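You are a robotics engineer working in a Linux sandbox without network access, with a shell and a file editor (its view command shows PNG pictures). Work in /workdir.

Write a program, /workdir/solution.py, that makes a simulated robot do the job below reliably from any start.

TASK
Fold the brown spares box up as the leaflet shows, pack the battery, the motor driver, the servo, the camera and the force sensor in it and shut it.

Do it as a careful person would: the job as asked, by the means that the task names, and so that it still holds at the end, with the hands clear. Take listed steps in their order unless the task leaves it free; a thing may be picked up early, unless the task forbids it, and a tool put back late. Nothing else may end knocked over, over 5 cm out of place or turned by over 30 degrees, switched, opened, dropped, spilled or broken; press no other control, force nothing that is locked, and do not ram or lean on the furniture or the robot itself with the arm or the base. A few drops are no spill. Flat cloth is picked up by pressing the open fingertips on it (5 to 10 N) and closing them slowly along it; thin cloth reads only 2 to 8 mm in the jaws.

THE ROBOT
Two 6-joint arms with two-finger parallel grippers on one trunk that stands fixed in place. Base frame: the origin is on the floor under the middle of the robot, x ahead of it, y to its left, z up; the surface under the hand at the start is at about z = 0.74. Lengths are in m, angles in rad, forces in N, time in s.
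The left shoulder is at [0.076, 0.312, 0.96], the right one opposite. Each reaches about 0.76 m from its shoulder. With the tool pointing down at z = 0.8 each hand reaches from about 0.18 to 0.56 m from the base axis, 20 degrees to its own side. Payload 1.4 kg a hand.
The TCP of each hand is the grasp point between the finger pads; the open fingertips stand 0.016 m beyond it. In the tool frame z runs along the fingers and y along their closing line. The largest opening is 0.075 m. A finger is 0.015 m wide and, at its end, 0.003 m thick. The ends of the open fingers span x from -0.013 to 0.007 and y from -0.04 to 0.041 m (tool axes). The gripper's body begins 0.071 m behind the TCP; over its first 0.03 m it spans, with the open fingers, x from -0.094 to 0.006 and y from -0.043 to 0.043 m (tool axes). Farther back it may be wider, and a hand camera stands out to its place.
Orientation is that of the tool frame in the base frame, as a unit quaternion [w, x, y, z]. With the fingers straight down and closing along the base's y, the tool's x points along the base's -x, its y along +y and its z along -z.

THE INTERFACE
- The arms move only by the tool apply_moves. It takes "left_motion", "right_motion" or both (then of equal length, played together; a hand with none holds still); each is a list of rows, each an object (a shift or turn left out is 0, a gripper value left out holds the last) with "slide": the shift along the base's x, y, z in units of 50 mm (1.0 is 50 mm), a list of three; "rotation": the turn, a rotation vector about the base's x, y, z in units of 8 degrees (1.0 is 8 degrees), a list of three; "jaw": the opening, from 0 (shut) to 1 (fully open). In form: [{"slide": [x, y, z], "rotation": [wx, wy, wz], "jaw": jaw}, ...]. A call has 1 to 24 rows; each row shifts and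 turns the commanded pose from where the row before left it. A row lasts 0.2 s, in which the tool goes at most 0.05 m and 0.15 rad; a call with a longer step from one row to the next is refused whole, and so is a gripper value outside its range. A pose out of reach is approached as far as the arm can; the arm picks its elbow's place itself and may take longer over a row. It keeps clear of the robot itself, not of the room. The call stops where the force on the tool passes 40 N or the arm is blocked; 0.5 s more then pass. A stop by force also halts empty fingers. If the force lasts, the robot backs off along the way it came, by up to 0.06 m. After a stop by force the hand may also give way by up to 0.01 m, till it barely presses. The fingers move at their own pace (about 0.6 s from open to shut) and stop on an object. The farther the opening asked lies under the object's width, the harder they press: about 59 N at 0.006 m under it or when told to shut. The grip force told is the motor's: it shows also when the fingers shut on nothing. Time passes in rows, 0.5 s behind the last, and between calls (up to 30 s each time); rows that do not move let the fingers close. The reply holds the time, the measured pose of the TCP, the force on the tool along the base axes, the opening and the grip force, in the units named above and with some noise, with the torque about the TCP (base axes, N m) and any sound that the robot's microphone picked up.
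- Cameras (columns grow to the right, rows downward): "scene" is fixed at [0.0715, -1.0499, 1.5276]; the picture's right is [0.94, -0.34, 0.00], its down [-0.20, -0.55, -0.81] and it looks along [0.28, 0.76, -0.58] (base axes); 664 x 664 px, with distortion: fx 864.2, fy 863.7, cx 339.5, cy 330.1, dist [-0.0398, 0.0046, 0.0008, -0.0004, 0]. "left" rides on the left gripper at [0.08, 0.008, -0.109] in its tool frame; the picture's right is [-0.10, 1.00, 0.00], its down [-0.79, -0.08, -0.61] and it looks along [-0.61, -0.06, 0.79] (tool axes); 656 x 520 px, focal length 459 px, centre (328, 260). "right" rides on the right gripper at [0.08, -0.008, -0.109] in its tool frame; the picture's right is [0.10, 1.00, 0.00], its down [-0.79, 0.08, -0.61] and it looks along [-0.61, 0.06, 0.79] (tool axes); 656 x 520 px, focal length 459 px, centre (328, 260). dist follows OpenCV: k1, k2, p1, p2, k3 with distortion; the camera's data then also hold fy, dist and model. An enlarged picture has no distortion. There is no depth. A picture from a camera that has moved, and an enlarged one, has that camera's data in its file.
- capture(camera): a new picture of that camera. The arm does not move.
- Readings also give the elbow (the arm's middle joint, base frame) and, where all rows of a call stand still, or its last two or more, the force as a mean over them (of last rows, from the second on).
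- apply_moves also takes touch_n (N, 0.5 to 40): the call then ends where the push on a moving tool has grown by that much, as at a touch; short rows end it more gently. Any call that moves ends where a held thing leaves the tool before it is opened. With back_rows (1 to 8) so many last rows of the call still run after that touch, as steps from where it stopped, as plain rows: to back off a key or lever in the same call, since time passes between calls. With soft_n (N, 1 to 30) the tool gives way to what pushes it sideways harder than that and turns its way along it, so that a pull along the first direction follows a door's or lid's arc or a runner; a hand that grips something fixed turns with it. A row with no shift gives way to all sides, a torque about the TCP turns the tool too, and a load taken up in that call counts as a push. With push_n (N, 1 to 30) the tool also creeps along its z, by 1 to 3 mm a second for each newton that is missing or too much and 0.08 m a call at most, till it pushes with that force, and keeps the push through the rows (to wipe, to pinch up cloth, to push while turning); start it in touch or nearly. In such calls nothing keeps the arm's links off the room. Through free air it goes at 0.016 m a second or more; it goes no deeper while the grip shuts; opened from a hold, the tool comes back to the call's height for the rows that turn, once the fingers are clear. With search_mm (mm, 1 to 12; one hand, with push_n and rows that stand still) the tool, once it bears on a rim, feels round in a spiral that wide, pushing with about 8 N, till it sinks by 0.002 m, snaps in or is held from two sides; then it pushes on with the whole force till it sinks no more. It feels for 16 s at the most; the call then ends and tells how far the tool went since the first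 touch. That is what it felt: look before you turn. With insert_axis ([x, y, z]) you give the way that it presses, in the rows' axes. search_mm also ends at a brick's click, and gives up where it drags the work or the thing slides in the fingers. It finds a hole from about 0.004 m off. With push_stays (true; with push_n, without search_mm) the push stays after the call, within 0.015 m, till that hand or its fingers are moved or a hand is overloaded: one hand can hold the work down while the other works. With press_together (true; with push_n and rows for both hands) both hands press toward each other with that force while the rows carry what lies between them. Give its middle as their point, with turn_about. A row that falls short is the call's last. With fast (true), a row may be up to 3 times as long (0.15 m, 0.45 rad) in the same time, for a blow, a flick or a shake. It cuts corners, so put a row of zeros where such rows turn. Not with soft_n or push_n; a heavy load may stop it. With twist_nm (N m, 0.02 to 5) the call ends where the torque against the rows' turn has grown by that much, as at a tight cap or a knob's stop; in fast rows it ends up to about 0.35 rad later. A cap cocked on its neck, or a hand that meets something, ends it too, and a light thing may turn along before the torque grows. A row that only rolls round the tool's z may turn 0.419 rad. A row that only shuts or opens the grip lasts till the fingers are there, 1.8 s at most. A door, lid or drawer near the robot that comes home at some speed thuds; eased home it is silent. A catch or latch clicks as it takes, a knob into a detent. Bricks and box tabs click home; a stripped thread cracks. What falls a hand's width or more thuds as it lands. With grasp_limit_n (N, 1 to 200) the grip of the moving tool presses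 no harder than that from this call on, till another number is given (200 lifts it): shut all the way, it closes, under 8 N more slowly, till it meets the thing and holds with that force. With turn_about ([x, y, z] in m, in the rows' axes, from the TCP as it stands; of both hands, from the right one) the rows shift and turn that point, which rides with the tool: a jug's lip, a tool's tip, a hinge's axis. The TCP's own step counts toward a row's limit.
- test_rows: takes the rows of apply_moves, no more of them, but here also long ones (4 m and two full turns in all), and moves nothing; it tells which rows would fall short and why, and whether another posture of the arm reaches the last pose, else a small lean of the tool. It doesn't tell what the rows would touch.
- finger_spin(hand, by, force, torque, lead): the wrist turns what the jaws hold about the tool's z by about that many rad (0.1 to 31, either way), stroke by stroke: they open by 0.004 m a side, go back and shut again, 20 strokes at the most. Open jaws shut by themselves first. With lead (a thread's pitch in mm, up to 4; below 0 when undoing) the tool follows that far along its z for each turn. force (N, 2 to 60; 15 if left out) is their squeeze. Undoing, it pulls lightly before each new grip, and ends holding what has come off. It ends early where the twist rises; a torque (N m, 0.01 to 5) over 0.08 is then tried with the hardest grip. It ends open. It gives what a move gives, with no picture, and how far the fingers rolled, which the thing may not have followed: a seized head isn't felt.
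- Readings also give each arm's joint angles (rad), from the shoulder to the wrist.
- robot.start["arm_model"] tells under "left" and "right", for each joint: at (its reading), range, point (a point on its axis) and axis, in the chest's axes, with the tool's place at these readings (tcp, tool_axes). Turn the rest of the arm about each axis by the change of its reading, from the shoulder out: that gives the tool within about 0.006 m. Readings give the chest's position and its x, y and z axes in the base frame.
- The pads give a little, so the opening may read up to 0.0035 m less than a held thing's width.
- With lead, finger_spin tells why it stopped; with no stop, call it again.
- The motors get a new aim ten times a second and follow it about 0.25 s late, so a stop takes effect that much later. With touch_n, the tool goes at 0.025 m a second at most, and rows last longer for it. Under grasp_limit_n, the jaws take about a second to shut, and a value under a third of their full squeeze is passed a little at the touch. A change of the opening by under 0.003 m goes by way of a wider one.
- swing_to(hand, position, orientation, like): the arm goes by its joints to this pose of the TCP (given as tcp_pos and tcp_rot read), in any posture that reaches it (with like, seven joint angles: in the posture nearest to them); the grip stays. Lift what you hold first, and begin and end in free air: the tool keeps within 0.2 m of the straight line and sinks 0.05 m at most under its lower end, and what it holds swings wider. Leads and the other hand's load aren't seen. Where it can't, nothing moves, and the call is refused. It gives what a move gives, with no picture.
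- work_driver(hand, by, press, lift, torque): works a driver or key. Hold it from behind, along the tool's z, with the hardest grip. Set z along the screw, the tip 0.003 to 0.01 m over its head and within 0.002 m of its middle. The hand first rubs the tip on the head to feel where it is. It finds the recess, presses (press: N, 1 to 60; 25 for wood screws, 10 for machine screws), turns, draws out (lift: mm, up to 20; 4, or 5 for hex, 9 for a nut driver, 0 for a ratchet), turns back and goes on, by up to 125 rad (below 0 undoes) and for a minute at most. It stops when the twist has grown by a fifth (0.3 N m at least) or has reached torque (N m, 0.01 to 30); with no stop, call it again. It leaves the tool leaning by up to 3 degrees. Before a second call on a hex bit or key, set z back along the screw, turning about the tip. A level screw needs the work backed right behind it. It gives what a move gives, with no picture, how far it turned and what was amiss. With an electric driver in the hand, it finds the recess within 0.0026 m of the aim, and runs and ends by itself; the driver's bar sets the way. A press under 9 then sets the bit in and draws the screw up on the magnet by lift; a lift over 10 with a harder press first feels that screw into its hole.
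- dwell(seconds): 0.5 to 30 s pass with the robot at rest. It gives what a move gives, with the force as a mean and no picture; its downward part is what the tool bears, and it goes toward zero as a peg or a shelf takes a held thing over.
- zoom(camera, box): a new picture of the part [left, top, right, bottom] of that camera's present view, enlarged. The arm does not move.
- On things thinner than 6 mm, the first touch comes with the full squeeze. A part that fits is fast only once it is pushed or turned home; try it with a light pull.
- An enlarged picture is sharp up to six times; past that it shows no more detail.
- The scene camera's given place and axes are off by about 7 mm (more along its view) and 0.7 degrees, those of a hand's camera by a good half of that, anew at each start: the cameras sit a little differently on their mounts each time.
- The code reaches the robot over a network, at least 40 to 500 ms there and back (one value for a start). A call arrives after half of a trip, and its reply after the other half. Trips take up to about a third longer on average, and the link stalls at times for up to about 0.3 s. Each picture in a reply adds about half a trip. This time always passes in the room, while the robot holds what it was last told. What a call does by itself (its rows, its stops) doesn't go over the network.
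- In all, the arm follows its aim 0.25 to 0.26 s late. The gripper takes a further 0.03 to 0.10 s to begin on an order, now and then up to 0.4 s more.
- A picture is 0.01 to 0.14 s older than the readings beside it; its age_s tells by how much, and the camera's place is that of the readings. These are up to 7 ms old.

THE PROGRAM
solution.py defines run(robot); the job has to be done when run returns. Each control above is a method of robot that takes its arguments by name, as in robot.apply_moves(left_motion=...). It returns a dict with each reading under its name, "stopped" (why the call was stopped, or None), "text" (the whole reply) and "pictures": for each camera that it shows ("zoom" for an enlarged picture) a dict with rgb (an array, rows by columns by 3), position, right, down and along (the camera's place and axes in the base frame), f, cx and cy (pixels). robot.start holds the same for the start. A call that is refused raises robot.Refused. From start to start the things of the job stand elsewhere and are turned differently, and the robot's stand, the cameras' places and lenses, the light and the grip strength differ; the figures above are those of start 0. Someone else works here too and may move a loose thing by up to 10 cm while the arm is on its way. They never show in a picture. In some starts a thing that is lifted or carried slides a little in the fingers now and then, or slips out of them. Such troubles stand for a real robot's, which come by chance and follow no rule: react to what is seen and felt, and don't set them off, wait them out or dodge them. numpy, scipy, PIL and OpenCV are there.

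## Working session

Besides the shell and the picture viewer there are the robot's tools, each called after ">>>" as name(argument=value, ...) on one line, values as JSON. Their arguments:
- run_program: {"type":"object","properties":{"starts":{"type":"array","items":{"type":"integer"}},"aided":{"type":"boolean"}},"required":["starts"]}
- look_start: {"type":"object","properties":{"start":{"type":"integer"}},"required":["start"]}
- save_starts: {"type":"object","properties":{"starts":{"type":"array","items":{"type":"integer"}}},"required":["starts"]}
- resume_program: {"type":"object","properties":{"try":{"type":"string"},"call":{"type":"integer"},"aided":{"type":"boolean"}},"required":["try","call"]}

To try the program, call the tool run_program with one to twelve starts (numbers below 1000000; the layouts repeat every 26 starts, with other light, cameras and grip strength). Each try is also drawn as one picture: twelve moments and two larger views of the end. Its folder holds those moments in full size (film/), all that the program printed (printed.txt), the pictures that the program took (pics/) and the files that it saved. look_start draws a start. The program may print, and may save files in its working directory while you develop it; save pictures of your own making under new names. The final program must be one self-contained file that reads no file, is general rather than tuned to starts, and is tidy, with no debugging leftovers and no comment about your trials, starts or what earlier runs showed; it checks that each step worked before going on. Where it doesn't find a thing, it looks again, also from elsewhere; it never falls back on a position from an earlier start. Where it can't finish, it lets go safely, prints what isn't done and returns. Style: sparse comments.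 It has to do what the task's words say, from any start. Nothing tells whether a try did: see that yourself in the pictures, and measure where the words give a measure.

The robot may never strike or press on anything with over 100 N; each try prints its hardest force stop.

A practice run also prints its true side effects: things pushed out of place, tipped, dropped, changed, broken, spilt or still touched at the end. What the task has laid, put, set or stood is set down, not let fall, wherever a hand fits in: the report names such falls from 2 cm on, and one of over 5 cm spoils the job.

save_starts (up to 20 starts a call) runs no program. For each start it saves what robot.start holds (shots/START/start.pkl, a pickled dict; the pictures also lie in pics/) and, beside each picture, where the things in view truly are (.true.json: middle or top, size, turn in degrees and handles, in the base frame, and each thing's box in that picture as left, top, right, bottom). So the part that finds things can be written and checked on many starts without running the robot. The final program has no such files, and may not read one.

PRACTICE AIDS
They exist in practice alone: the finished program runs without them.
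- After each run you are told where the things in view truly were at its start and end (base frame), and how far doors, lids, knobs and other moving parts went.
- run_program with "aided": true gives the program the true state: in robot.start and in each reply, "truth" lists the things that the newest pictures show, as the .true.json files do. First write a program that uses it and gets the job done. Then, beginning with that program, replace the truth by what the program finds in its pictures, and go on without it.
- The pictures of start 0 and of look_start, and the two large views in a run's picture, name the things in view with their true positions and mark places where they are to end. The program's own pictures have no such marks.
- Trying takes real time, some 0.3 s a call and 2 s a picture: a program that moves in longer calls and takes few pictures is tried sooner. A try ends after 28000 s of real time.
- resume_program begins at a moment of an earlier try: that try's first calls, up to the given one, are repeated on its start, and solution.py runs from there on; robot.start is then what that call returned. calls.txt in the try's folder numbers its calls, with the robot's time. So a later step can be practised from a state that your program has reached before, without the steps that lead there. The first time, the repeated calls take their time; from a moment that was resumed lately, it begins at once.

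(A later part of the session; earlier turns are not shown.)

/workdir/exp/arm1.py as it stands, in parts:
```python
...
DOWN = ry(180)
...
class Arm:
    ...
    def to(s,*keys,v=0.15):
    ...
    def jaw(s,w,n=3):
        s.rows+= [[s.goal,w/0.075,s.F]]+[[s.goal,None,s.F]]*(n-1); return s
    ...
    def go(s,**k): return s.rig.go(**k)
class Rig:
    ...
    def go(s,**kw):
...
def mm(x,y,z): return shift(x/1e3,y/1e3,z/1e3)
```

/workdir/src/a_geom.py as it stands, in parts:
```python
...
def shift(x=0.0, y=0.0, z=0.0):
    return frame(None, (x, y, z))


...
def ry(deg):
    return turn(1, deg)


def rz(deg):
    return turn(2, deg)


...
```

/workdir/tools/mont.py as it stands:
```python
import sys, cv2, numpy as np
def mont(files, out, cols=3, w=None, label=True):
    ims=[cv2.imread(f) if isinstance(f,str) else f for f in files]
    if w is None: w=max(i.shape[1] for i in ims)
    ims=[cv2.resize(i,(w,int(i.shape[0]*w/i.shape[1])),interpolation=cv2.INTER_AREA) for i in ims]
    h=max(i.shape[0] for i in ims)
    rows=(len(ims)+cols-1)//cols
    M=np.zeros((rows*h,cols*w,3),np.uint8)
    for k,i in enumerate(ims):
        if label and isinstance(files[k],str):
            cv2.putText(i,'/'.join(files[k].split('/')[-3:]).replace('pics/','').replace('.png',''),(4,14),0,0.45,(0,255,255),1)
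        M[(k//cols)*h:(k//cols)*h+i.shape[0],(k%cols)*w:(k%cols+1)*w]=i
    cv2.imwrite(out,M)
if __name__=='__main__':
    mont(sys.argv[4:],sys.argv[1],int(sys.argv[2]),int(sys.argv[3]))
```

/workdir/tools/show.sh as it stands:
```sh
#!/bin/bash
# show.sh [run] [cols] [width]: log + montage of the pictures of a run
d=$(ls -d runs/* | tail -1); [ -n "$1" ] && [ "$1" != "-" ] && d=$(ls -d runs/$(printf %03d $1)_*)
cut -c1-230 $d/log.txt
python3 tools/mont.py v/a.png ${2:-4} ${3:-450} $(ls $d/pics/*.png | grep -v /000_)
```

```bash
cd /workdir; tools/show.sh
```

```text
#1 l goal [ 0. 60. 43.] at [ 0.4 62.1 44. ] F[-3.5, 1.6, 0.9] w0.0#1 r goal [-100. -100.  180.] at [-102.2 -101.6  179. ] F[-0.9, -1.2, 0.4] w74.9 | box [0.429, -0.003, 0.741] 4/0
#3 l goal [ 0. 60.  3.] at [-3.7 64.9 -2.9] F[2.4, 1.5, 19.9] w0.0 | box [0.429, -0.003, 0.741] 4/0
#4 r goal [-112. -112.    4.] at [-112.  -112.4    5.7] F[-0.9, -1.1, 1.7] w74.9 | box [0.428, -0.003, 0.741] 4/0
#5 r goal [-112. -106.    4.] at [-114.7  -97.7    7.9] F[-3.3, -10.1, -0.9] w74.9 | box [0.427, -0.001, 0.741] 2/0 lfe=2
#6 r goal [-112. -105.   17.] at [-114.7  -97.1   17.5] F[-0.3, -7.5, -0.7] w74.9 | box [0.426, -0.001, 0.741] 2/0 lfe=10
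#7 r goal [-112. -100.   30.] at [-114.7  -93.    30. ] F[-1.6, -6.5, 0.6] w74.9 | box [0.426, -0.001, 0.741] 2/0 lfe=24
#8 r goal [-112.  -98.   34.] at [-104.9  -73.3   36.1] F[0.7, -0.6, -1.4] w74.9 | box [0.426, -0.001, 0.741] 2/0 lfe=6
#9 r goal [-112.  -92.   43.] at [-102.9  -65.7   42.6] F[1.0, 1.1, -0.7] w74.9 | box [0.426, -0.001, 0.741] 2/0 lfe=6
#10 r goal [-112.  -85.   50.] at [-104.1  -62.6   47.5] F[1.2, 0.7, -1.7] w74.9 | box [0.426, -0.001, 0.741] 2/0 lfe=6
#11 r goal [-112.  -76.   56.] at [-104.9  -61.3   51.1] F[-1.1, -0.5, -0.4] w74.9 | box [0.426, -0.001, 0.741] 2/0 lfe=6
#13 r goal [-112.  -69.   43.] at [-112.7  -68.3   44.3] F[-4.2, -2.6, 1.6] w74.9 | box [0.426, -0.001, 0.741] 2/0 lfe=6
#14 r goal [-112. -114.   29.] at [-114.1 -113.3   29.7] F[3.1, 2.0, -1.2] w74.9 | box [0.426, -0.001, 0.741] 2/0 lfe=6
#15 r goal [-112. -155.   80.] at [-114.1 -155.    80.1] F[2.9, 2.2, -1.2] w0.2 | box [0.426, -0.001, 0.741] 2/0 lfe=6
== 90 5.5
```

```bash
cd /workdir && ls && cat src/a_geom.py exp/arm1.py exp/e4.py exp/rec.py && cat tools/show.sh tools/util.py
```

```text
exp
pics
runs
shots
solution.py
src
start0
tools
v
import cv2
import numpy as np

TABLE = 0.74
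CARD = 0.003
ROW = 0.2


class Failed(Exception):
    pass


def unit(v):
    v = np.asarray(v, float)
    return v / np.linalg.norm(v)


def expm(w):
    return cv2.Rodrigues(np.asarray(w, float))[0]


def logm(R):
    v = np.array([R[2, 1] - R[1, 2], R[0, 2] - R[2, 0], R[1, 0] - R[0, 1]]) / 2
    s, c = np.linalg.norm(v), (np.trace(R) - 1) / 2
    if s < 1e-6:
        return v if c > 0 else cv2.Rodrigues(np.ascontiguousarray(R))[0].ravel()
    return v * np.arctan2(s, c) / s


def frame(R=None, p=(0, 0, 0)):
    T = np.eye(4)
    if R is not None:
        T[:3, :3] = R
    T[:3, 3] = p
    return T


def shift(x=0.0, y=0.0, z=0.0):
    return frame(None, (x, y, z))


def turn(axis, deg):
    c, s = np.cos(np.radians(deg)), np.sin(np.radians(deg))
    i, j = (axis + 1) % 3, (axis + 2) % 3
    T = np.eye(4)
    T[i, i], T[i, j], T[j, i], T[j, j] = c, -s, s, c
    return T


def rx(deg):
    return turn(0, deg)


def ry(deg):
    return turn(1, deg)


def rz(deg):
    return turn(2, deg)


def inv(T):
    return frame(T[:3, :3].T, -T[:3, :3].T @ T[:3, 3])


def apply(T, points):
    return np.asarray(points, float) @ T[:3, :3].T + T[:3, 3]


def blend(A, B, s):
    return frame(expm(s * logm(B[:3, :3] @ A[:3, :3].T)) @ A[:3, :3], A[:3, 3] + s * (B[:3, 3] - A[:3, 3]))


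def nudge(x):
    return frame(expm(x[3:6]), x[:3])


def heading(T):
    return np.degrees(np.arctan2(T[1, 0], T[0, 0]))


def wrap(deg, period=360):
    return (deg + period / 2) % period - period / 2


def sind(deg):
    return np.sin(np.radians(deg))


def cosd(deg):
    return np.cos(np.radians(deg))


np.set_printoptions(precision=4,suppress=True,linewidth=200)
DOWN = ry(180)
TIP = shift(z=0.016)
LOW = np.array([-148, -88, 2, -88, -88, -118])
HIGH = np.array([148, 118, 175, 88, 88, 118])

def links(side, q):
    shoulder = shift(0.06, 0.3 * side, 0.96) @ rz(q[0]) @ shift(0.02) @ ry(q[1])
    elbow = shoulder @ shift(z=0.264) @ ry(q[2] - 90)
    wrist = elbow @ shift(0.245, 0, 0.06) @ ry(q[3])
    cross = wrist @ shift(0.074) @ rz(-q[4])
    return shoulder, elbow, wrist, cross, cross @ rx(q[5]) @ shift(0.1663, 0, -0.044) @ ry(90)

def joints(side, T):
    w = apply(T, (-0.044, 0, -0.1663)) - (0.06, 0.3 * side, 0.96)
    q0 = np.degrees(np.arctan2(w[1], w[0]))
    local = rz(-q0) @ T
    z = local[:3, 2]
    pitch = np.degrees(np.arctan2(-z[2], z[0]))
    q4 = -np.degrees(np.arcsin(np.clip(z[1], -1, 1)))
    y = (rz(q4) @ ry(-pitch) @ local)[:3, 1]
    r, h = np.hypot(w[0], w[1]) - 0.02 - 0.074 * cosd(pitch), w[2] + 0.074 * sind(pitch)
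    a, b, d = 0.264, np.hypot(0.245, 0.06), np.hypot(r, h)
    q1 = np.degrees(np.arctan2(r, h) - np.arccos(np.clip((a * a + d * d - b * b) / (2 * a * d), -1, 1)))
    bend = np.degrees(np.arccos(np.clip((d * d - a * a - b * b) / (2 * a * b), -1, 1)))
    q2 = bend + np.degrees(np.arctan2(0.06, 0.245)) - 2000 * max(0, d - a - b + 0.005)
    return np.array([q0, q1, q2, pitch - q1 - q2 + 90, q4, np.degrees(np.arctan2(y[2], y[1]))])

def slack(q):
    return min((q - LOW).min(), (HIGH - q).min())

CAL={'right':([-0.45,0.19,-0.24,-3.48,0.43,1.95],[-14.57,-0.78,2.14]),'left':([0.23,-0.53,0.73,1.89,1.36,-0.9],[9.39,4.16,-5.63])}
class Arm:
    def __init__(s,rig,name):
        s.rig=rig;s.name=name;s.side=1 if name=='left' else -1
        s.dq=np.array(CAL[name][0]);s.base=np.array(CAL[name][1])*1e-3
        s.sent=s.read(); s.goal=s.true(s.sent); s.rows=[]; s.F=np.zeros(3)
    def read(s):
        r=s.rig.last; w=np.array(r[s.name+'_tcp_rot']); n=np.linalg.norm(w[1:])
        return frame(expm(w[1:]/n*2*np.arctan2(n,w[0])),r[s.name+'_tcp_pos'])
    def true(s,T): return shift(*s.base)@links(s.side,joints(s.side,T)+s.dq)[-1]@TIP
    def order(s,T,F):
        q=joints(s.side,shift(*-s.base)@T@inv(TIP))-s.dq
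        if np.any(F):
            J=np.array([(links(s.side,q+e)[-1]@TIP-links(s.side,q)[-1]@TIP)[:3,3] for e in np.eye(6)*0.01])/np.radians(0.01)
            q=q+np.degrees(J@F/np.array([250,230,190,19,19,11]))
        if slack(q)<0: raise Failed(f'{s.name} reach {q}')
        return links(s.side,q)[-1]
    def pose(s): return s.true(s.read())
    def to(s,*keys,v=0.15):
        Fs=[s.F]+[np.array(k[1],float) if isinstance(k,tuple) else np.zeros(3) for k in keys]
        keys=[s.goal]+[k[0] if isinstance(k,tuple) else k for k in keys]
        t=np.cumsum([0]+[max(np.linalg.norm(B[:3,3]-A[:3,3])/v,np.linalg.norm(logm(B[:3,:3]@A[:3,:3].T))/0.65,1e-6) for A,B in zip(keys,keys[1:])])
        ramp=1+int(v/0.05)
        w=np.convolve(np.ones(int(np.ceil(t[-1]/ROW))),np.ones(ramp))
        for u in np.cumsum(w)/w.sum()*t[-1]:
            i=min(np.searchsorted(t,u),len(t)-1)
            a=(u-t[i-1])/(t[i]-t[i-1]); s.rows.append([blend(keys[i-1],keys[i],a),None,Fs[i-1]+a*(Fs[i]-Fs[i-1])])
        s.goal=keys[-1]; s.F=Fs[-1]; return s
    def jaw(s,w,n=3):
        s.rows+= [[s.goal,w/0.075,s.F]]+[[s.goal,None,s.F]]*(n-1); return s
    def wait(s,n): s.rows+=[[s.goal,None,s.F]]*n; return s
    def go(s,**k): return s.rig.go(**k)
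class Rig:
    def __init__(s,robot):
        s.robot=robot;s.last=dict(robot.start);s.left=Arm(s,'left');s.right=Arm(s,'right');s.B=np.eye(4)
    def go(s,**kw):
        arms=[a for a in(s.left,s.right) if a.rows]; n=max(len(a.rows) for a in arms)
        for a in arms: a.wait(n-len(a.rows))
        for i in range(0,n,24):
            m={}
            for a in arms:
                rows=[]
                for T,j,F in a.rows[i:i+24]:
                    C=a.order(T,F); r={'slide':((C[:3,3]-a.sent[:3,3])/0.05).tolist(),'rotation':(logm(C[:3,:3]@a.sent[:3,:3].T)/np.radians(8)).tolist()}
                    if j is not None:r['jaw']=j
                    rows.append(r);a.sent=C
                m[a.name+'_motion']=rows
            r=s.robot.apply_moves(**m,**kw); s.last.update(r)
            ex=[l for l in r['text'].split('\n') if not l.startswith(('left_','right_','chest','t:','left joints','right joints'))]
            if ex: print('   !!',ex)
            if r['stopped'] or 'out of reach' in r['text']:
                for a in arms: a.sent=a.read();a.goal=a.pose()
                break
        for a in arms:
            a.rows=[];s.show(a)
        s.truth()
        return r
    def show(s,a):
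        g=(inv(s.B)@a.goal)[:3,3]*1e3;p=(inv(s.B)@a.pose())[:3,3]*1e3
        print(f"#{s.robot.n} {a.name[0]} goal {np.round(g,0)} at {np.round(p,1)} F{s.last[a.name+'_ft_force']} w{s.last[a.name+'_grip_width']*1e3:.1f}",end='')
    def truth(s):
        o=[]
        for t in s.robot.reply.get('truth',[]):
            if 'now' in t:
                if abs(t['now'])>0.4:o.append(f"{''.join(w[0] for w in t['name'][17:].split())}={t['now']:.0f}")
            elif t['name']=='brown spares box': o.append(f"box {t['centre']} {t['yaw']:.0f}/{t['tilt']}")
        print(' |',' '.join(o))
def mm(x,y,z): return shift(x/1e3,y/1e3,z/1e3)
def run(robot):
    g=Rig(robot);L,R=g.left,g.right
    B=g.B=shift(0.4286,-0.003,0.74)@rz(3.65); Rb=B[:3,:3]
    OL=rx(-15)@DOWN
    def ang(n): return [t['now'] for t in robot.reply['truth'] if t['name'].endswith(n)][0]
    H=B@mm(0,60,3)@OL
    L.jaw(0,1).to(mm(0,0,40)@H); R.to(B@mm(-100,-100,180)@DOWN); g.go()
    robot.capture(camera='right')
    L.to(H,v=0.05).to((H,(0,0,-20)),v=0.1).go()
    X=-112
    for tilt,w,f,v in [(6,0.075,14,0.04)]*3:
        OR=rx(tilt)@DOWN@shift(y=w/2)
        def arc(a,r,f,t=0): return (B@mm(X,-83.3-r*cosd(a),0.5+r*sind(a))@OR,Rb@[0,f*cosd(a)+t*sind(a),-f*sind(a)+t*cosd(a)])
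        R.jaw(w,1).to(B@mm(X,-149,30)@OR).to(B@mm(X,-149,5)@OR,v=0.05).to((arc(0,66,0)[0],(0,0,-1)),v=0.04).go()
        R.to((arc(0,60,0)[0],Rb@[0,f,-2]),v=0.02).go()
        for a in (12,25): R.to(arc(a,60,f),v=v).go()
        if ang('left front ear')>8: break
    for a in (30,40,50,60): R.to(arc(a,60,f),v=v).go()
    robot.capture(camera='right')
    R.to(arc(60,45,0),v=0.04).go()
    R.to(arc(30,60,0),arc(20,72,0),v=0.04).go()
    OR=DOWN
    R.to(B@mm(X,-110,80)@OR).jaw(0).to(B@mm(X,-155,80)@OR).go()
    for top in (90,120,150,175):
        a=ang('left front ear')
        print('==',top,a)
        if a<10: break
        R.to(arc(max(a-20,5),70,0),arc(max(a-20,5),55,0),v=0.04)
        R.to(*[arc(b,40,0) for b in np.arange(a,top+1,10)],arc(top,45,0),v=0.04).go()
        robot.capture(camera='right')
        R.to(*[arc(b,45,0) for b in np.arange(top,50,-10)],arc(35,75,0),v=0.05).go()
        robot.dwell(seconds=3); g.truth()
        robot.dwell(seconds=30); g.truth()
import pickle as _pk, builtins as _bi, traceback as _tb
_LOG=open('log.txt','w')
def print(*a,**k):
    _bi.print(*a,**k,file=_LOG); _LOG.flush()
class Rec:
    def __init__(s,robot):
        s._r=robot; s.start=robot.start; s.Refused=robot.Refused; s.log=[]; s.n=0; s._add('start',{},robot.start)
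    def _add(s,name,kw,r):
        d={k:v for k,v in r.items() if k!='pictures'}
        d['pictures']={c:{k:v for k,v in p.items() if k!='rgb'} for c,p in r.get('pictures',{}).items()}
        s.log.append((name,kw,d)); s.reply=r
    def __getattr__(s,name):
        f=getattr(s._r,name)
        def g(**kw):
            r=f(**kw); s.n+=1; s._add(name,kw,r); return r
        return g
_run=run
def run(robot):
    R=Rec(robot)
    try: _run(R)
    except Exception:
        print(_tb.format_exc()); _bi.print(_tb.format_exc()[-600:])
    finally: _pk.dump(R.log,open('log.pkl','wb'))
#!/bin/bash
# show.sh [run] [cols] [width]: log + montage of the pictures of a run
d=$(ls -d runs/* | tail -1); [ -n "$1" ] && [ "$1" != "-" ] && d=$(ls -d runs/$(printf %03d $1)_*)
cut -c1-230 $d/log.txt
python3 tools/mont.py v/a.png ${2:-4} ${3:-450} $(ls $d/pics/*.png | grep -v /000_)
import numpy as np, cv2, json, pickle, glob, os
from scipy.spatial.transform import Rotation as Rot
np.set_printoptions(precision=4,suppress=True,linewidth=200)
def loadpic(f):
    p=json.load(open(f.replace('.png','.json'))); p['rgb']=cv2.imread(f)[:,:,::-1].copy()
    for k in('position','right','down','along'): p[k]=np.array(p[k])
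    return p
def proj0(p,X):
    X=X-p['position']; z=X@p['along']
    return np.stack([p['cx']+p['f']*(X@p['right'])/z,p['cy']+p.get('fy',p['f'])*(X@p['down'])/z],-1)
def rundir(n): return glob.glob(f'/workdir/runs/{int(n):03d}_*')[0]
def loadrun(n):
    d=rundir(n); log=pickle.load(open(d+'/log.pkl','rb'))
    files=[f for f in sorted(glob.glob(d+'/pics/*.png'),key=lambda f:int(os.path.basename(f).split('_')[0]))]
    n0=len(log[0][2]['pictures'])
    for f in files[:n0]:
        c=f.split('_')[-1][:-4]
        log[0][2]['pictures'][c]['file']=f
    k=n0
    for name,kw,r in log[1:]:
        for c in r['pictures']:
            if k<len(files): r['pictures'][c]['file']=files[k]
            k+=1
    return log
def withrgb(p):
    p=dict(p); p['rgb']=cv2.imread(p['file'])[:,:,::-1].copy(); return p
```

View /workdir/start0/pics/000_scene.png

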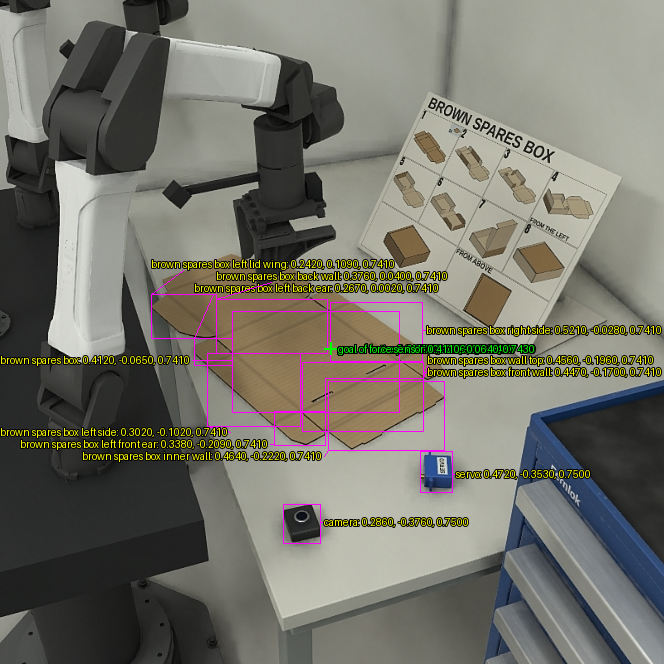

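```bash
cd /workdir && ls v runs runs/001*/pics runs/002*/pics | head -100; cat tools/flat.py; cat tools/cal0.py; cat tools/lay.py
```

```text
runs:
002_start0
003_start7
004_start7
005_start7
006_start7
007_start7
008_start7
009_start7
010_start7
011_start7
012_start7
013_start7

runs/002_start0/pics:
000_left.json
000_left.png
000_right.json
000_right.png
000_scene.json
000_scene.png
001_zoom.json
001_zoom.png
002_zoom.json
002_zoom.png
003_zoom.json
003_zoom.png
004_zoom.json
004_zoom.png
005_zoom.json
005_zoom.png
006_zoom.json
006_zoom.png
007_zoom.json
007_zoom.png
008_zoom.json
008_zoom.png

v:
a.png
b.png
rect0.png
from util import *
from scipy.optimize import least_squares
from scipy.ndimage import map_coordinates, distance_transform_edt
def mir(h): return h+[(-x,y) for x,y in h[::-1]]
def neg(h): return [(-x,y) for x,y in h[::-1]]
side=[(91.5,-83.3),(139.5,-83.3),(139.5,83.3),(91.5,83.3)]
fe=[(95,-83.3),(95,-143.3),(128,-143.3),(137.6,-123.7),(137.6,-83.3)]
be=[(95,83.3),(137.6,83.3),(137.6,119),(128,138.5),(95,138.5)]
wing=[(87.5,141),(95,142.3),(102,147.5),(110,157),(118,168),(127,185),(127,275.5),(87.5,291)]
POLY=[mir([(91.5,-86.5),(91.5,86.5)]),side,neg(side),fe,neg(fe),be,neg(be),wing,neg(wing),mir([(93,-135),(93,-92),(91.5,-86.5)]),
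 mir([(33,-187.5),(35,-190.5),(67,-190.5),(68.5,-187.5),(86.3,-187.5),(89,-141.3),(89,-134.5)]),mir([(91.5,86.5),(91.5,135)]),mir([(87.5,134.5),(87.5,298)]),mir([(82,298),(70.5,337.5)])]
slot=[(32,-82.6),(69,-82.6),(69,-77.6),(32,-77.6)]
S=4;X0=-300;Y0=-350
M=np.zeros((850*S,600*S),np.uint8)
def fp(p,v): cv2.fillPoly(M,[np.round((np.array(p)-[X0,Y0])*S*16).astype(np.int32)],v,shift=4)
for p in POLY: fp(p,1)
fp(slot,0);fp(neg(slot),0)
SDF=((distance_transform_edt(M==0)-distance_transform_edt(M)+M-0.5+0.5)/S).astype(np.float32)
def sdf(P): return map_coordinates(SDF,[(P[:,1]*1e3-Y0)*S,(P[:,0]*1e3-X0)*S],order=1,mode='nearest',output=np.float64)
def edges(rgb):
    f=cv2.GaussianBlur(rgb.astype(np.float32),(0,0),0.8)
    r,g,b=f[...,0],f[...,1],f[...,2]; s=r+g+b+1
    c=(r-b)/s; 
    t=np.median(c[(abs(c)<0.06)&(s>330)]); 
    hue=(g-b)/(r-b+1e-3)
    br=(c-t>0.085)&(hue>0.4)&(hue<0.8)&(s>150)&(c<0.33)
    tb=(abs(c-t)<0.05)&(s>270)
    k=np.ones((5,5),np.uint8)
    cs,_=cv2.findContours(cv2.resize(np.clip((c-t)/0.17,0,1).astype(np.float32),None,fx=2,fy=2).__gt__(0.5).astype(np.uint8),cv2.RETR_LIST,cv2.CHAIN_APPROX_NONE)
    P=(np.concatenate([q[:,0] for q in cs if len(q)>30])+0.5)/2
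    I=P.astype(int)
    ok=cv2.dilate(br.astype(np.uint8),k)&cv2.dilate(tb.astype(np.uint8),k)&~cv2.dilate((s<150).astype(np.uint8),k)
    ok[:3]=0;ok[-3:]=0;ok[:,:3]=0;ok[:,-3:]=0
    return P[ok[I[:,1],I[:,0]]>0][::3]
def fitcam(p,c,yaw,show=None):
    E=edges(p['rgb']); Rb=Rot.from_euler('z',yaw,degrees=True).as_matrix()
    Rc=np.stack([p['right'],p['down'],p['along']],1); d=np.c_[(E-[p['cx'],p['cy']])/p['f'],np.ones(len(E))]@Rc.T
    def res(x):
        o=p['position']+x[:3]*1e-3; D=d@Rot.from_rotvec(np.radians(x[3:])).as_matrix().T
        t=(0.743-o[2])/D[:,2]; P=(o+t[:,None]*D-c)@Rb
        return np.r_[sdf(P)*1e-3/np.abs(t)*p['f'],x[:3]/30,x[3:]/10]
    x=np.zeros(6)
    for fs in(20,5,1.0): x=least_squares(res,x,loss='cauchy',f_scale=fs,diff_step=None,x_scale=[4,4,4,1,1,1],jac=lambda x:np.stack([(res(x+e)-res(x-e))/(2*e.sum()) for e in np.diag([.3,.3,.3,.07,.07,.07])],1)).x
    r=res(x)[:-6]
    return x,np.mean(abs(r)<1.5),np.median(abs(r)),len(r)
import sys; sys.path.insert(0,'tools')
from flat import *
J=[0,1,3,4,5,6]
def T_(R,p): T=np.eye(4);T[:3,:3]=R;T[:3,3]=p;return T
def ex(w): return Rot.from_rotvec(w).as_matrix()
class K:
    def __init__(s,m):
        s.at=np.array(m['at'])[J];s.P=np.array(m['point'])[J]+[0,0,0.96];s.A=np.array(m['axis'])[J];s.A/=np.linalg.norm(s.A,axis=1)[:,None]
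        U,_,V=np.linalg.svd(np.array(m['tool_axes']).T)
        s.M=T_(U@V,np.array(m['tcp'])+[0,0,0.96])
    def fk(s,q,full=False):
        T=np.eye(4);P=[];A=[]
        for i in range(6):
            P.append(T[:3,:3]@s.P[i]+T[:3,3]);A.append(T[:3,:3]@s.A[i])
            R=ex(s.A[i]*(q[i]-s.at[i]));T=T@T_(R,s.P[i]-R@s.P[i])
        return (T@s.M,np.array(P),np.array(A)) if full else T@s.M
    def grav(s,q):
        T,P,A=s.fk(q,True)
        ms=[(1,1.3,(P[1]+P[2])/2),(2,0.9,(P[2]+P[3])/2),(3,0.46,P[4]),(4,0.36,P[5]),(5,0.6,P[5]+0.05*T[:3,2])]
        return np.array([sum(m*np.cross(c-P[i],[0,0,-9.81])@A[i] for j,m,c in ms if j>=i) for i in range(6)])
def views(n,h):
    log=loadrun(n);last={};V=[];k=K(log[0][2]['arm_model'][h]);qp=None;dq=np.zeros(6)
    for name,kw,r in log:
        last={**last,**r};r=last
        q=np.array(r[h+'_joint angles'])[J]
        if qp is not None: dq=np.where(abs(q-qp)>0.01,np.sign(q-qp),dq)
        qp=q
        if name=='capture' and kw['camera']==h:
            p=withrgb(r['pictures'][h]);E=edges(p['rgb'])
            if len(E)>300:E=E[np.linspace(0,len(E)-1,300).astype(int)]
            w=r[h+'_tcp_rot']
            Tt=T_(Rot.from_quat(w[1:]+w[:1]).as_matrix(),r[h+'_tcp_pos'])
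            C=T_(np.stack([p['right'],p['down'],p['along']],1),p['position'])
            V.append(dict(q=q,dq=dq.copy(),C=C,Tt=Tt,F=k.fk(q),g=k.grav(q),d=np.c_[(E-[p['cx'],p['cy']])/p['f'],np.ones(len(E))],f=p['f']))
    return k,V
G=dict(dq=(6,2.0),base=(3,8.),brot=(3,1.),cam=(3,4.),crot=(3,0.4),flex=(6,0.3),back=(6,0.3),gain=(6,1.0),foc=(1,1.),box=(3,0.5),trot=(3,3.))
def fit(k,V,use,c,yaw,x0=None):
    sl={};o=0
    for g in G: sl[g]=slice(o,o+G[g][0]);o+=G[g][0]
    sig=np.concatenate([[G[g][1]]*G[g][0] for g in G]);act=np.concatenate([[g in use]*G[g][0] for g in G])
    def cam(x,v):
        dq=np.radians(x[sl['dq']]+x[sl['flex']]*v['g']-x[sl['back']]*v['dq']+x[sl['gain']]*(v['q']-[.5,.8,1.3,1,1.57,0]))
        return T_(ex(np.radians(x[sl['brot']])),x[sl['base']]*1e-3+k.P[0]-ex(np.radians(x[sl['brot']]))@k.P[0])@k.fk(v['q']+dq)@T_(ex(np.radians(x[sl['trot']])),[0,0,0])@np.linalg.inv(v['F'])@v['C']@T_(ex(np.radians(x[sl['crot']])),x[sl['cam']]*1e-3)
    def rv(x,v):
        C=cam(x,v);b=x[sl['box']];s=1+x[sl['foc']][0]/100;D=(v['d']*[s,s,1])@C[:3,:3].T;t=(0.743-C[2,3])/D[:,2]
        P=(C[:3,3]+t[:,None]*D-c-[b[0]*1e-3,b[1]*1e-3,0])@ex([0,0,np.radians(yaw+b[2]*0.2)])
        return sdf(P)*1e-3/abs(t)*v['f']
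    def res(x): return np.concatenate([rv(x,v) for v in V])
    x=np.zeros(o) if x0 is None else x0*act
    for fs in ([30,30,15,15,8,8,4,4] if x0 is None else [])+[3,3,2,2,2]:
        r=res(x);Jm=np.stack([(res(x+np.eye(o)[i]*sig[i]*0.02)-res(x-np.eye(o)[i]*sig[i]*0.02))/0.04 for i in np.where(act)[0]],1)
        w=0.05/(1+(r/fs)**2)**2
        x[act]+=sig[act]*np.linalg.solve(Jm.T@(w[:,None]*Jm)+np.eye(act.sum()),-Jm.T@(w*r)-x[act]/sig[act])
    print(use,'median px',np.round(np.median(abs(res(x))),2),np.round([np.median(abs(rv(x,v))) for v in V],1))
    print('    ',' '.join(f'{g}{np.round(x[sl[g]],2)}' for g in use))
    return x
if __name__=='__main__':
  for h in('right','left'):
    k,V=views(4,h)
    print('fk err',np.round([np.linalg.norm(v['F'][:3,3]-v['Tt'][:3,3])*1e3 for v in V],1))
    print('cam in tool',np.mean([(np.linalg.inv(v['Tt'])@v['C']) for v in V],0)[:3].ravel(),np.std([(np.linalg.inv(v['Tt'])@v['C'])[:3,3] for v in V],0))
    c=np.array([0.4286,-0.003,0.743])
    b=['dq','base','cam','crot','box']
    x=fit(k,V,b,c,3.65)
    for e in(['trot'],['flex'],['back'],['gain'],['flex','back'],['flex','back','trot','gain','foc','brot']): fit(k,V,b+e,c,3.65,x)
    fit(k,V,['dq','cam','crot','box','flex','back'],c,3.65,x)
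import json,glob,pickle,sys
import numpy as np
allp={}
for s in sorted(int(d.split('/')[1]) for d in glob.glob('shots/*')):
    T={}
    for f in glob.glob(f'shots/{s}/pics/*.true.json'):
        for t in json.load(open(f))['things']: T[t['name']]=t
    st=pickle.load(open(f'shots/{s}/start.pkl','rb'))
    b=T['brown spares box']
    print(s,'box',b['centre'],b['yaw'],b['size'],'|',' '.join(f"{n[:3]}{T[n]['centre'][:2]}" for n in ['battery','motor driver','force sensor','servo','camera'] if n in T))
    print('    L',st['left_tcp_pos'],'R',st['right_tcp_pos'],'cam',st['pictures']['scene']['position'], [n for n in T if not n.startswith('brown') and n not in ['battery','motor driver','force sensor','servo','camera']])
    a=np.radians(b['yaw']);R=np.array([[np.cos(a),np.sin(a),0],[-np.sin(a),np.cos(a),0],[0,0,1]])
    for n,t in T.items():
        if 'pivot' in t:
            allp.setdefault(n,[]).append(np.r_[R@(np.array(t['centre'])-b['centre']),R@(np.array(t['pivot'])-b['centre']),R@t['axis'],R@(np.array(t.get('handles',[b['centre']])[0])-b['centre']),t['shut_open']])
np.set_printoptions(precision=4,suppress=True,linewidth=200)
for n,v in allp.items(): print(n[17:],len(v),np.mean(v,0))ls: cannot access 'runs/001*/pics': No such file or directory
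```

```bash
cd /workdir && python3 tools/mont.py v/a.png 4 450 runs/002_start0/pics/00[1-8]_zoom.png; cat runs/013*/log.txt | cut -c1-200; ls runs/013*
```

```text
#1 l goal [ 0. 60. 43.] at [ 0.4 62.1 44. ] F[-3.5, 1.6, 0.9] w0.0#1 r goal [-100. -100.  180.] at [-102.2 -101.6  179. ] F[-0.9, -1.2, 0.4] w74.9 | box [0.429, -0.003, 0.741] 4/0
#3 l goal [ 0. 60.  3.] at [-3.7 64.9 -2.9] F[2.4, 1.5, 19.9] w0.0 | box [0.429, -0.003, 0.741] 4/0
#4 r goal [-112. -112.    4.] at [-112.  -112.4    5.7] F[-0.9, -1.1, 1.7] w74.9 | box [0.428, -0.003, 0.741] 4/0
#5 r goal [-112. -106.    4.] at [-114.7  -97.7    7.9] F[-3.3, -10.1, -0.9] w74.9 | box [0.427, -0.001, 0.741] 2/0 lfe=2
#6 r goal [-112. -105.   17.] at [-114.7  -97.1   17.5] F[-0.3, -7.5, -0.7] w74.9 | box [0.426, -0.001, 0.741] 2/0 lfe=10
#7 r goal [-112. -100.   30.] at [-114.7  -93.    30. ] F[-1.6, -6.5, 0.6] w74.9 | box [0.426, -0.001, 0.741] 2/0 lfe=24
#8 r goal [-112.  -98.   34.] at [-104.9  -73.3   36.1] F[0.7, -0.6, -1.4] w74.9 | box [0.426, -0.001, 0.741] 2/0 lfe=6
#9 r goal [-112.  -92.   43.] at [-102.9  -65.7   42.6] F[1.0, 1.1, -0.7] w74.9 | box [0.426, -0.001, 0.741] 2/0 lfe=6
#10 r goal [-112.  -85.   50.] at [-104.1  -62.6   47.5] F[1.2, 0.7, -1.7] w74.9 | box [0.426, -0.001, 0.741] 2/0 lfe=6
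#11 r goal [-112.  -76.   56.] at [-104.9  -61.3   51.1] F[-1.1, -0.5, -0.4] w74.9 | box [0.426, -0.001, 0.741] 2/0 lfe=6
#13 r goal [-112.  -69.   43.] at [-112.7  -68.3   44.3] F[-4.2, -2.6, 1.6] w74.9 | box [0.426, -0.001, 0.741] 2/0 lfe=6
#14 r goal [-112. -114.   29.] at [-114.1 -113.3   29.7] F[3.1, 2.0, -1.2] w74.9 | box [0.426, -0.001, 0.741] 2/0 lfe=6
#15 r goal [-112. -155.   80.] at [-114.1 -155.    80.1] F[2.9, 2.2, -1.2] w0.2 | box [0.426, -0.001, 0.741] 2/0 lfe=6
== 90 5.5
calls.txt
film
film.png
log.pkl
log.txt
pics
printed.txt
solution.py
```

View /workdir/v/a.png

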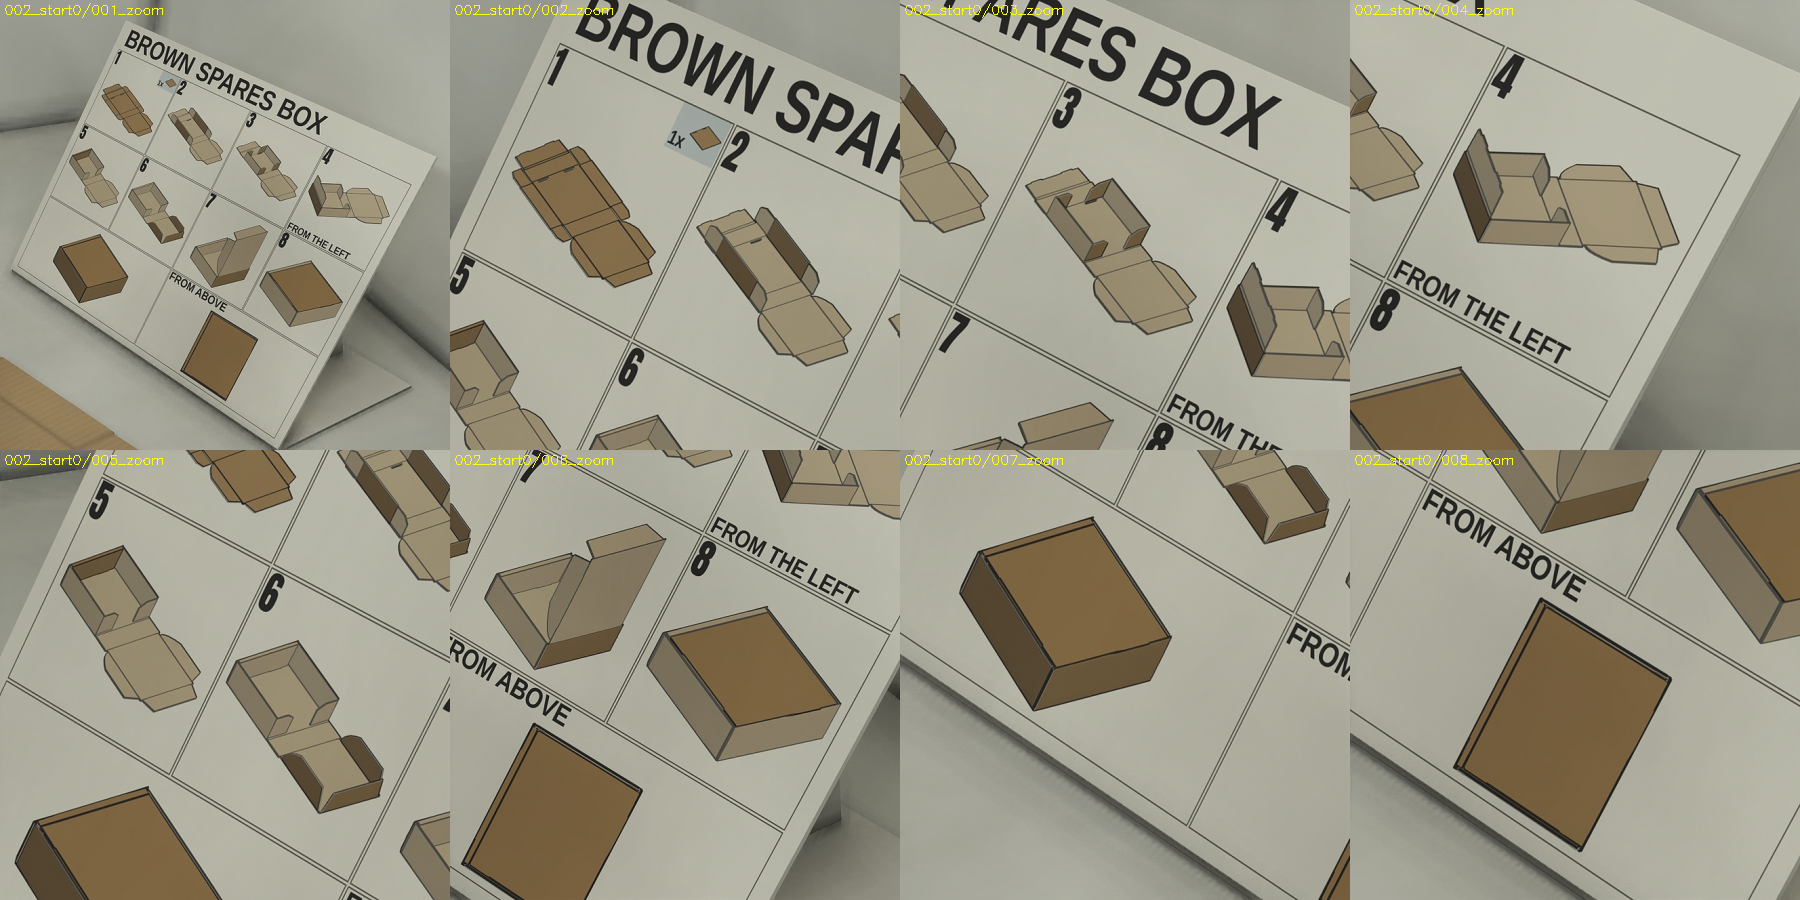

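```bash
cd /workdir && cat > exp/e5.py <<'E'
def run(robot):
    g=Rig(robot);L,R=g.left,g.right
    B=g.B=shift(0.4286,-0.003,0.74)@rz(3.65); Rb=B[:3,:3]
    def ang(n): return [t['now'] for t in robot.reply['truth'] if t['name'].endswith(n)][0]
    for s in (1,-1):
        def P(lean,z,w=0.075,x=70): return B@mm(s*x,0,z)@ry(-s*lean)@shift(s*w/2)@rz(90)@DOWN
        R.jaw(0.075,1).to(P(-2,80)).go(grasp_limit_n=200)
        robot.capture(camera='right')
        for k in range(2):
            R.to(P(-2,20)).to(P(-2,3),v=0.04).to((P(-2,3),(0,0,-25)),v=0.04).go()
            R.jaw(0,6).go(grasp_limit_n=15)
            w=g.last['right_grip_width']
            robot.capture(camera='right')
            for lean in (5,12,18,24):
                R.to((P(lean,3,w),(0,0,-25)),v=0.04).go()
            robot.capture(camera='right')
            R.jaw(0.075,3).to(P(24,60),v=0.05).to(P(-2,70)).go()
            robot.capture(camera='right')
E
cat src/a_geom.py exp/arm1.py exp/e5.py exp/rec.py > solution.py
```

```text
(no output)
```

>>> run_program(starts=[7], aided=true)

```text
start 7: the program ran to its end; ended at 0 s after 0 calls; force stops 0; side effects: none; picture: runs/014_start7/film.png
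truly, at the start (base frame, m): brown spares box middle [0.429, -0.003, 0.741], turned 4.0 degrees; battery middle [0.605, 0.455, 0.749], turned 95.0 degrees; brown spares box inside top [0.428, -0.001, 0.743], turned 4.0 degrees; motor driver middle [0.534, 0.351, 0.749], turned -92.0 degrees; servo middle [0.293, -0.195, 0.75], turned -96.0 degrees; camera middle [0.519, -0.249, 0.75], turned -110.0 degrees; force sensor middle [0.336, 0.433, 0.749], turned -4.0 degrees; brown spares box left lid wing middle [0.309, 0.209, 0.741], turned to 0.0 degrees (shut 90.0, open 0.0); brown spares box lid middle [0.415, 0.213, 0.741], turned to 0.0 degrees (shut 90.0, open 0.0); brown spares box left back ear middle [0.306, 0.099, 0.741], turned to 0.0 degrees (shut 90.0, open 0.0); brown spares box lid flap middle [0.408, 0.313, 0.741], turned to 0.0 degrees (shut 90.0, open 0.0); brown spares box back wall middle [0.421, 0.107, 0.741], turned to -0.0 degrees (shut 90.0, open 0.0); brown spares box right lid wing middle [0.52, 0.223, 0.741], turned to 0.0 degrees (shut 90.0, open 0.0); brown spares box left side middle [0.313, -0.011, 0.741], turned to 0.0 degrees (shut 90.0, open 0.0); brown spares box right back ear middle [0.537, 0.114, 0.741], turned to 0.0 degrees (shut 90.0, open 0.0); top tool chest drawer middle [0.611, -0.7, 0.872], slid to 0.0 (shut 0.0, open 0.375)
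truly, at the end (base frame, m): brown spares box middle [0.429, -0.003, 0.741], turned 4.0 degrees; battery middle [0.605, 0.455, 0.749], turned 95.0 degrees; brown spares box inside top [0.428, -0.001, 0.743], turned 4.0 degrees; motor driver middle [0.534, 0.351, 0.749], turned -92.0 degrees; servo middle [0.293, -0.195, 0.75], turned -96.0 degrees; camera middle [0.519, -0.249, 0.75], turned -110.0 degrees; force sensor middle [0.336, 0.433, 0.749], turned -4.0 degrees; brown spares box left lid wing middle [0.309, 0.209, 0.741], turned to 0.0 degrees (shut 90.0, open 0.0); brown spares box lid middle [0.415, 0.213, 0.741], turned to 0.0 degrees (shut 90.0, open 0.0); brown spares box left back ear middle [0.306, 0.099, 0.741], turned to 0.0 degrees (shut 90.0, open 0.0); brown spares box lid flap middle [0.408, 0.313, 0.741], turned to 0.0 degrees (shut 90.0, open 0.0); brown spares box back wall middle [0.421, 0.107, 0.741], turned to -0.0 degrees (shut 90.0, open 0.0); brown spares box right lid wing middle [0.52, 0.223, 0.741], turned to 0.0 degrees (shut 90.0, open 0.0); brown spares box left side middle [0.313, -0.011, 0.741], turned to 0.0 degrees (shut 90.0, open 0.0); brown spares box right back ear middle [0.537, 0.114, 0.741], turned to 0.0 degrees (shut 90.0, open 0.0); top tool chest drawer middle [0.611, -0.7, 0.872], slid to 0.0 (shut 0.0, open 0.375)
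truly, parts that move: brown spares box left lid wing turns from 90 (shut) to 0 (open) degrees: 0 at the start, 0 to 0 on the way, 0 at the end; brown spares box lid turns from 90 (shut) to 0 (open) degrees: 0 at the start, 0 to 0 on the way, 0 at the end; brown spares box left back ear turns from 90 (shut) to 0 (open) degrees: 0 at the start, 0 to 0 on the way, 0 at the end; brown spares box lid flap turns from 90 (shut) to 0 (open) degrees: 0 at the start, 0 to 0 on the way, 0 at the end; brown spares box back wall turns from 90 (shut) to 0 (open) degrees: -0 at the start, -0 to -0 on the way, -0 at the end; brown spares box right lid wing turns from 90 (shut) to 0 (open) degrees: 0 at the start, 0 to 0 on the way, 0 at the end; brown spares box left side turns from 90 (shut) to 0 (open) degrees: 0 at the start, 0 to 0 on the way, 0 at the end; brown spares box right back ear turns from 90 (shut) to 0 (open) degrees: 0 at the start, 0 to 0 on the way, 0 at the end
_limit_n=200)
    ~~~~~~~~~~~~~~~~~~~~~~~~~~~~~~^^^^^^^^^^^^^^^^^^^
  File "solution.py", line 156, in go
    def go(s,**k): return s.rig.go(**k)
                          ~~~~~~~~^^^^^
  File "solution.py", line 168, in go
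    C=a.order(T,F); r={'slide':((C[:3,3]-a.sent[:3,3])/0.05).tolist(),'rotation':(logm(C[:3,:3]@a.sent[:3,:3].T)/np.radians(8)).tolist()}
  File "solution.py", line 140, in order
    if slack(q)<0: raise Failed(f'{s.name} reach {q}')
                   ^^^^^^^^^^^^^^^^^^^^^^^^^^^^^^^^^^^
<run_path>.Failed: right reach [ 27.1861  74.3041 -11.1594 120.7525  -0.9074 -46.1828]
```

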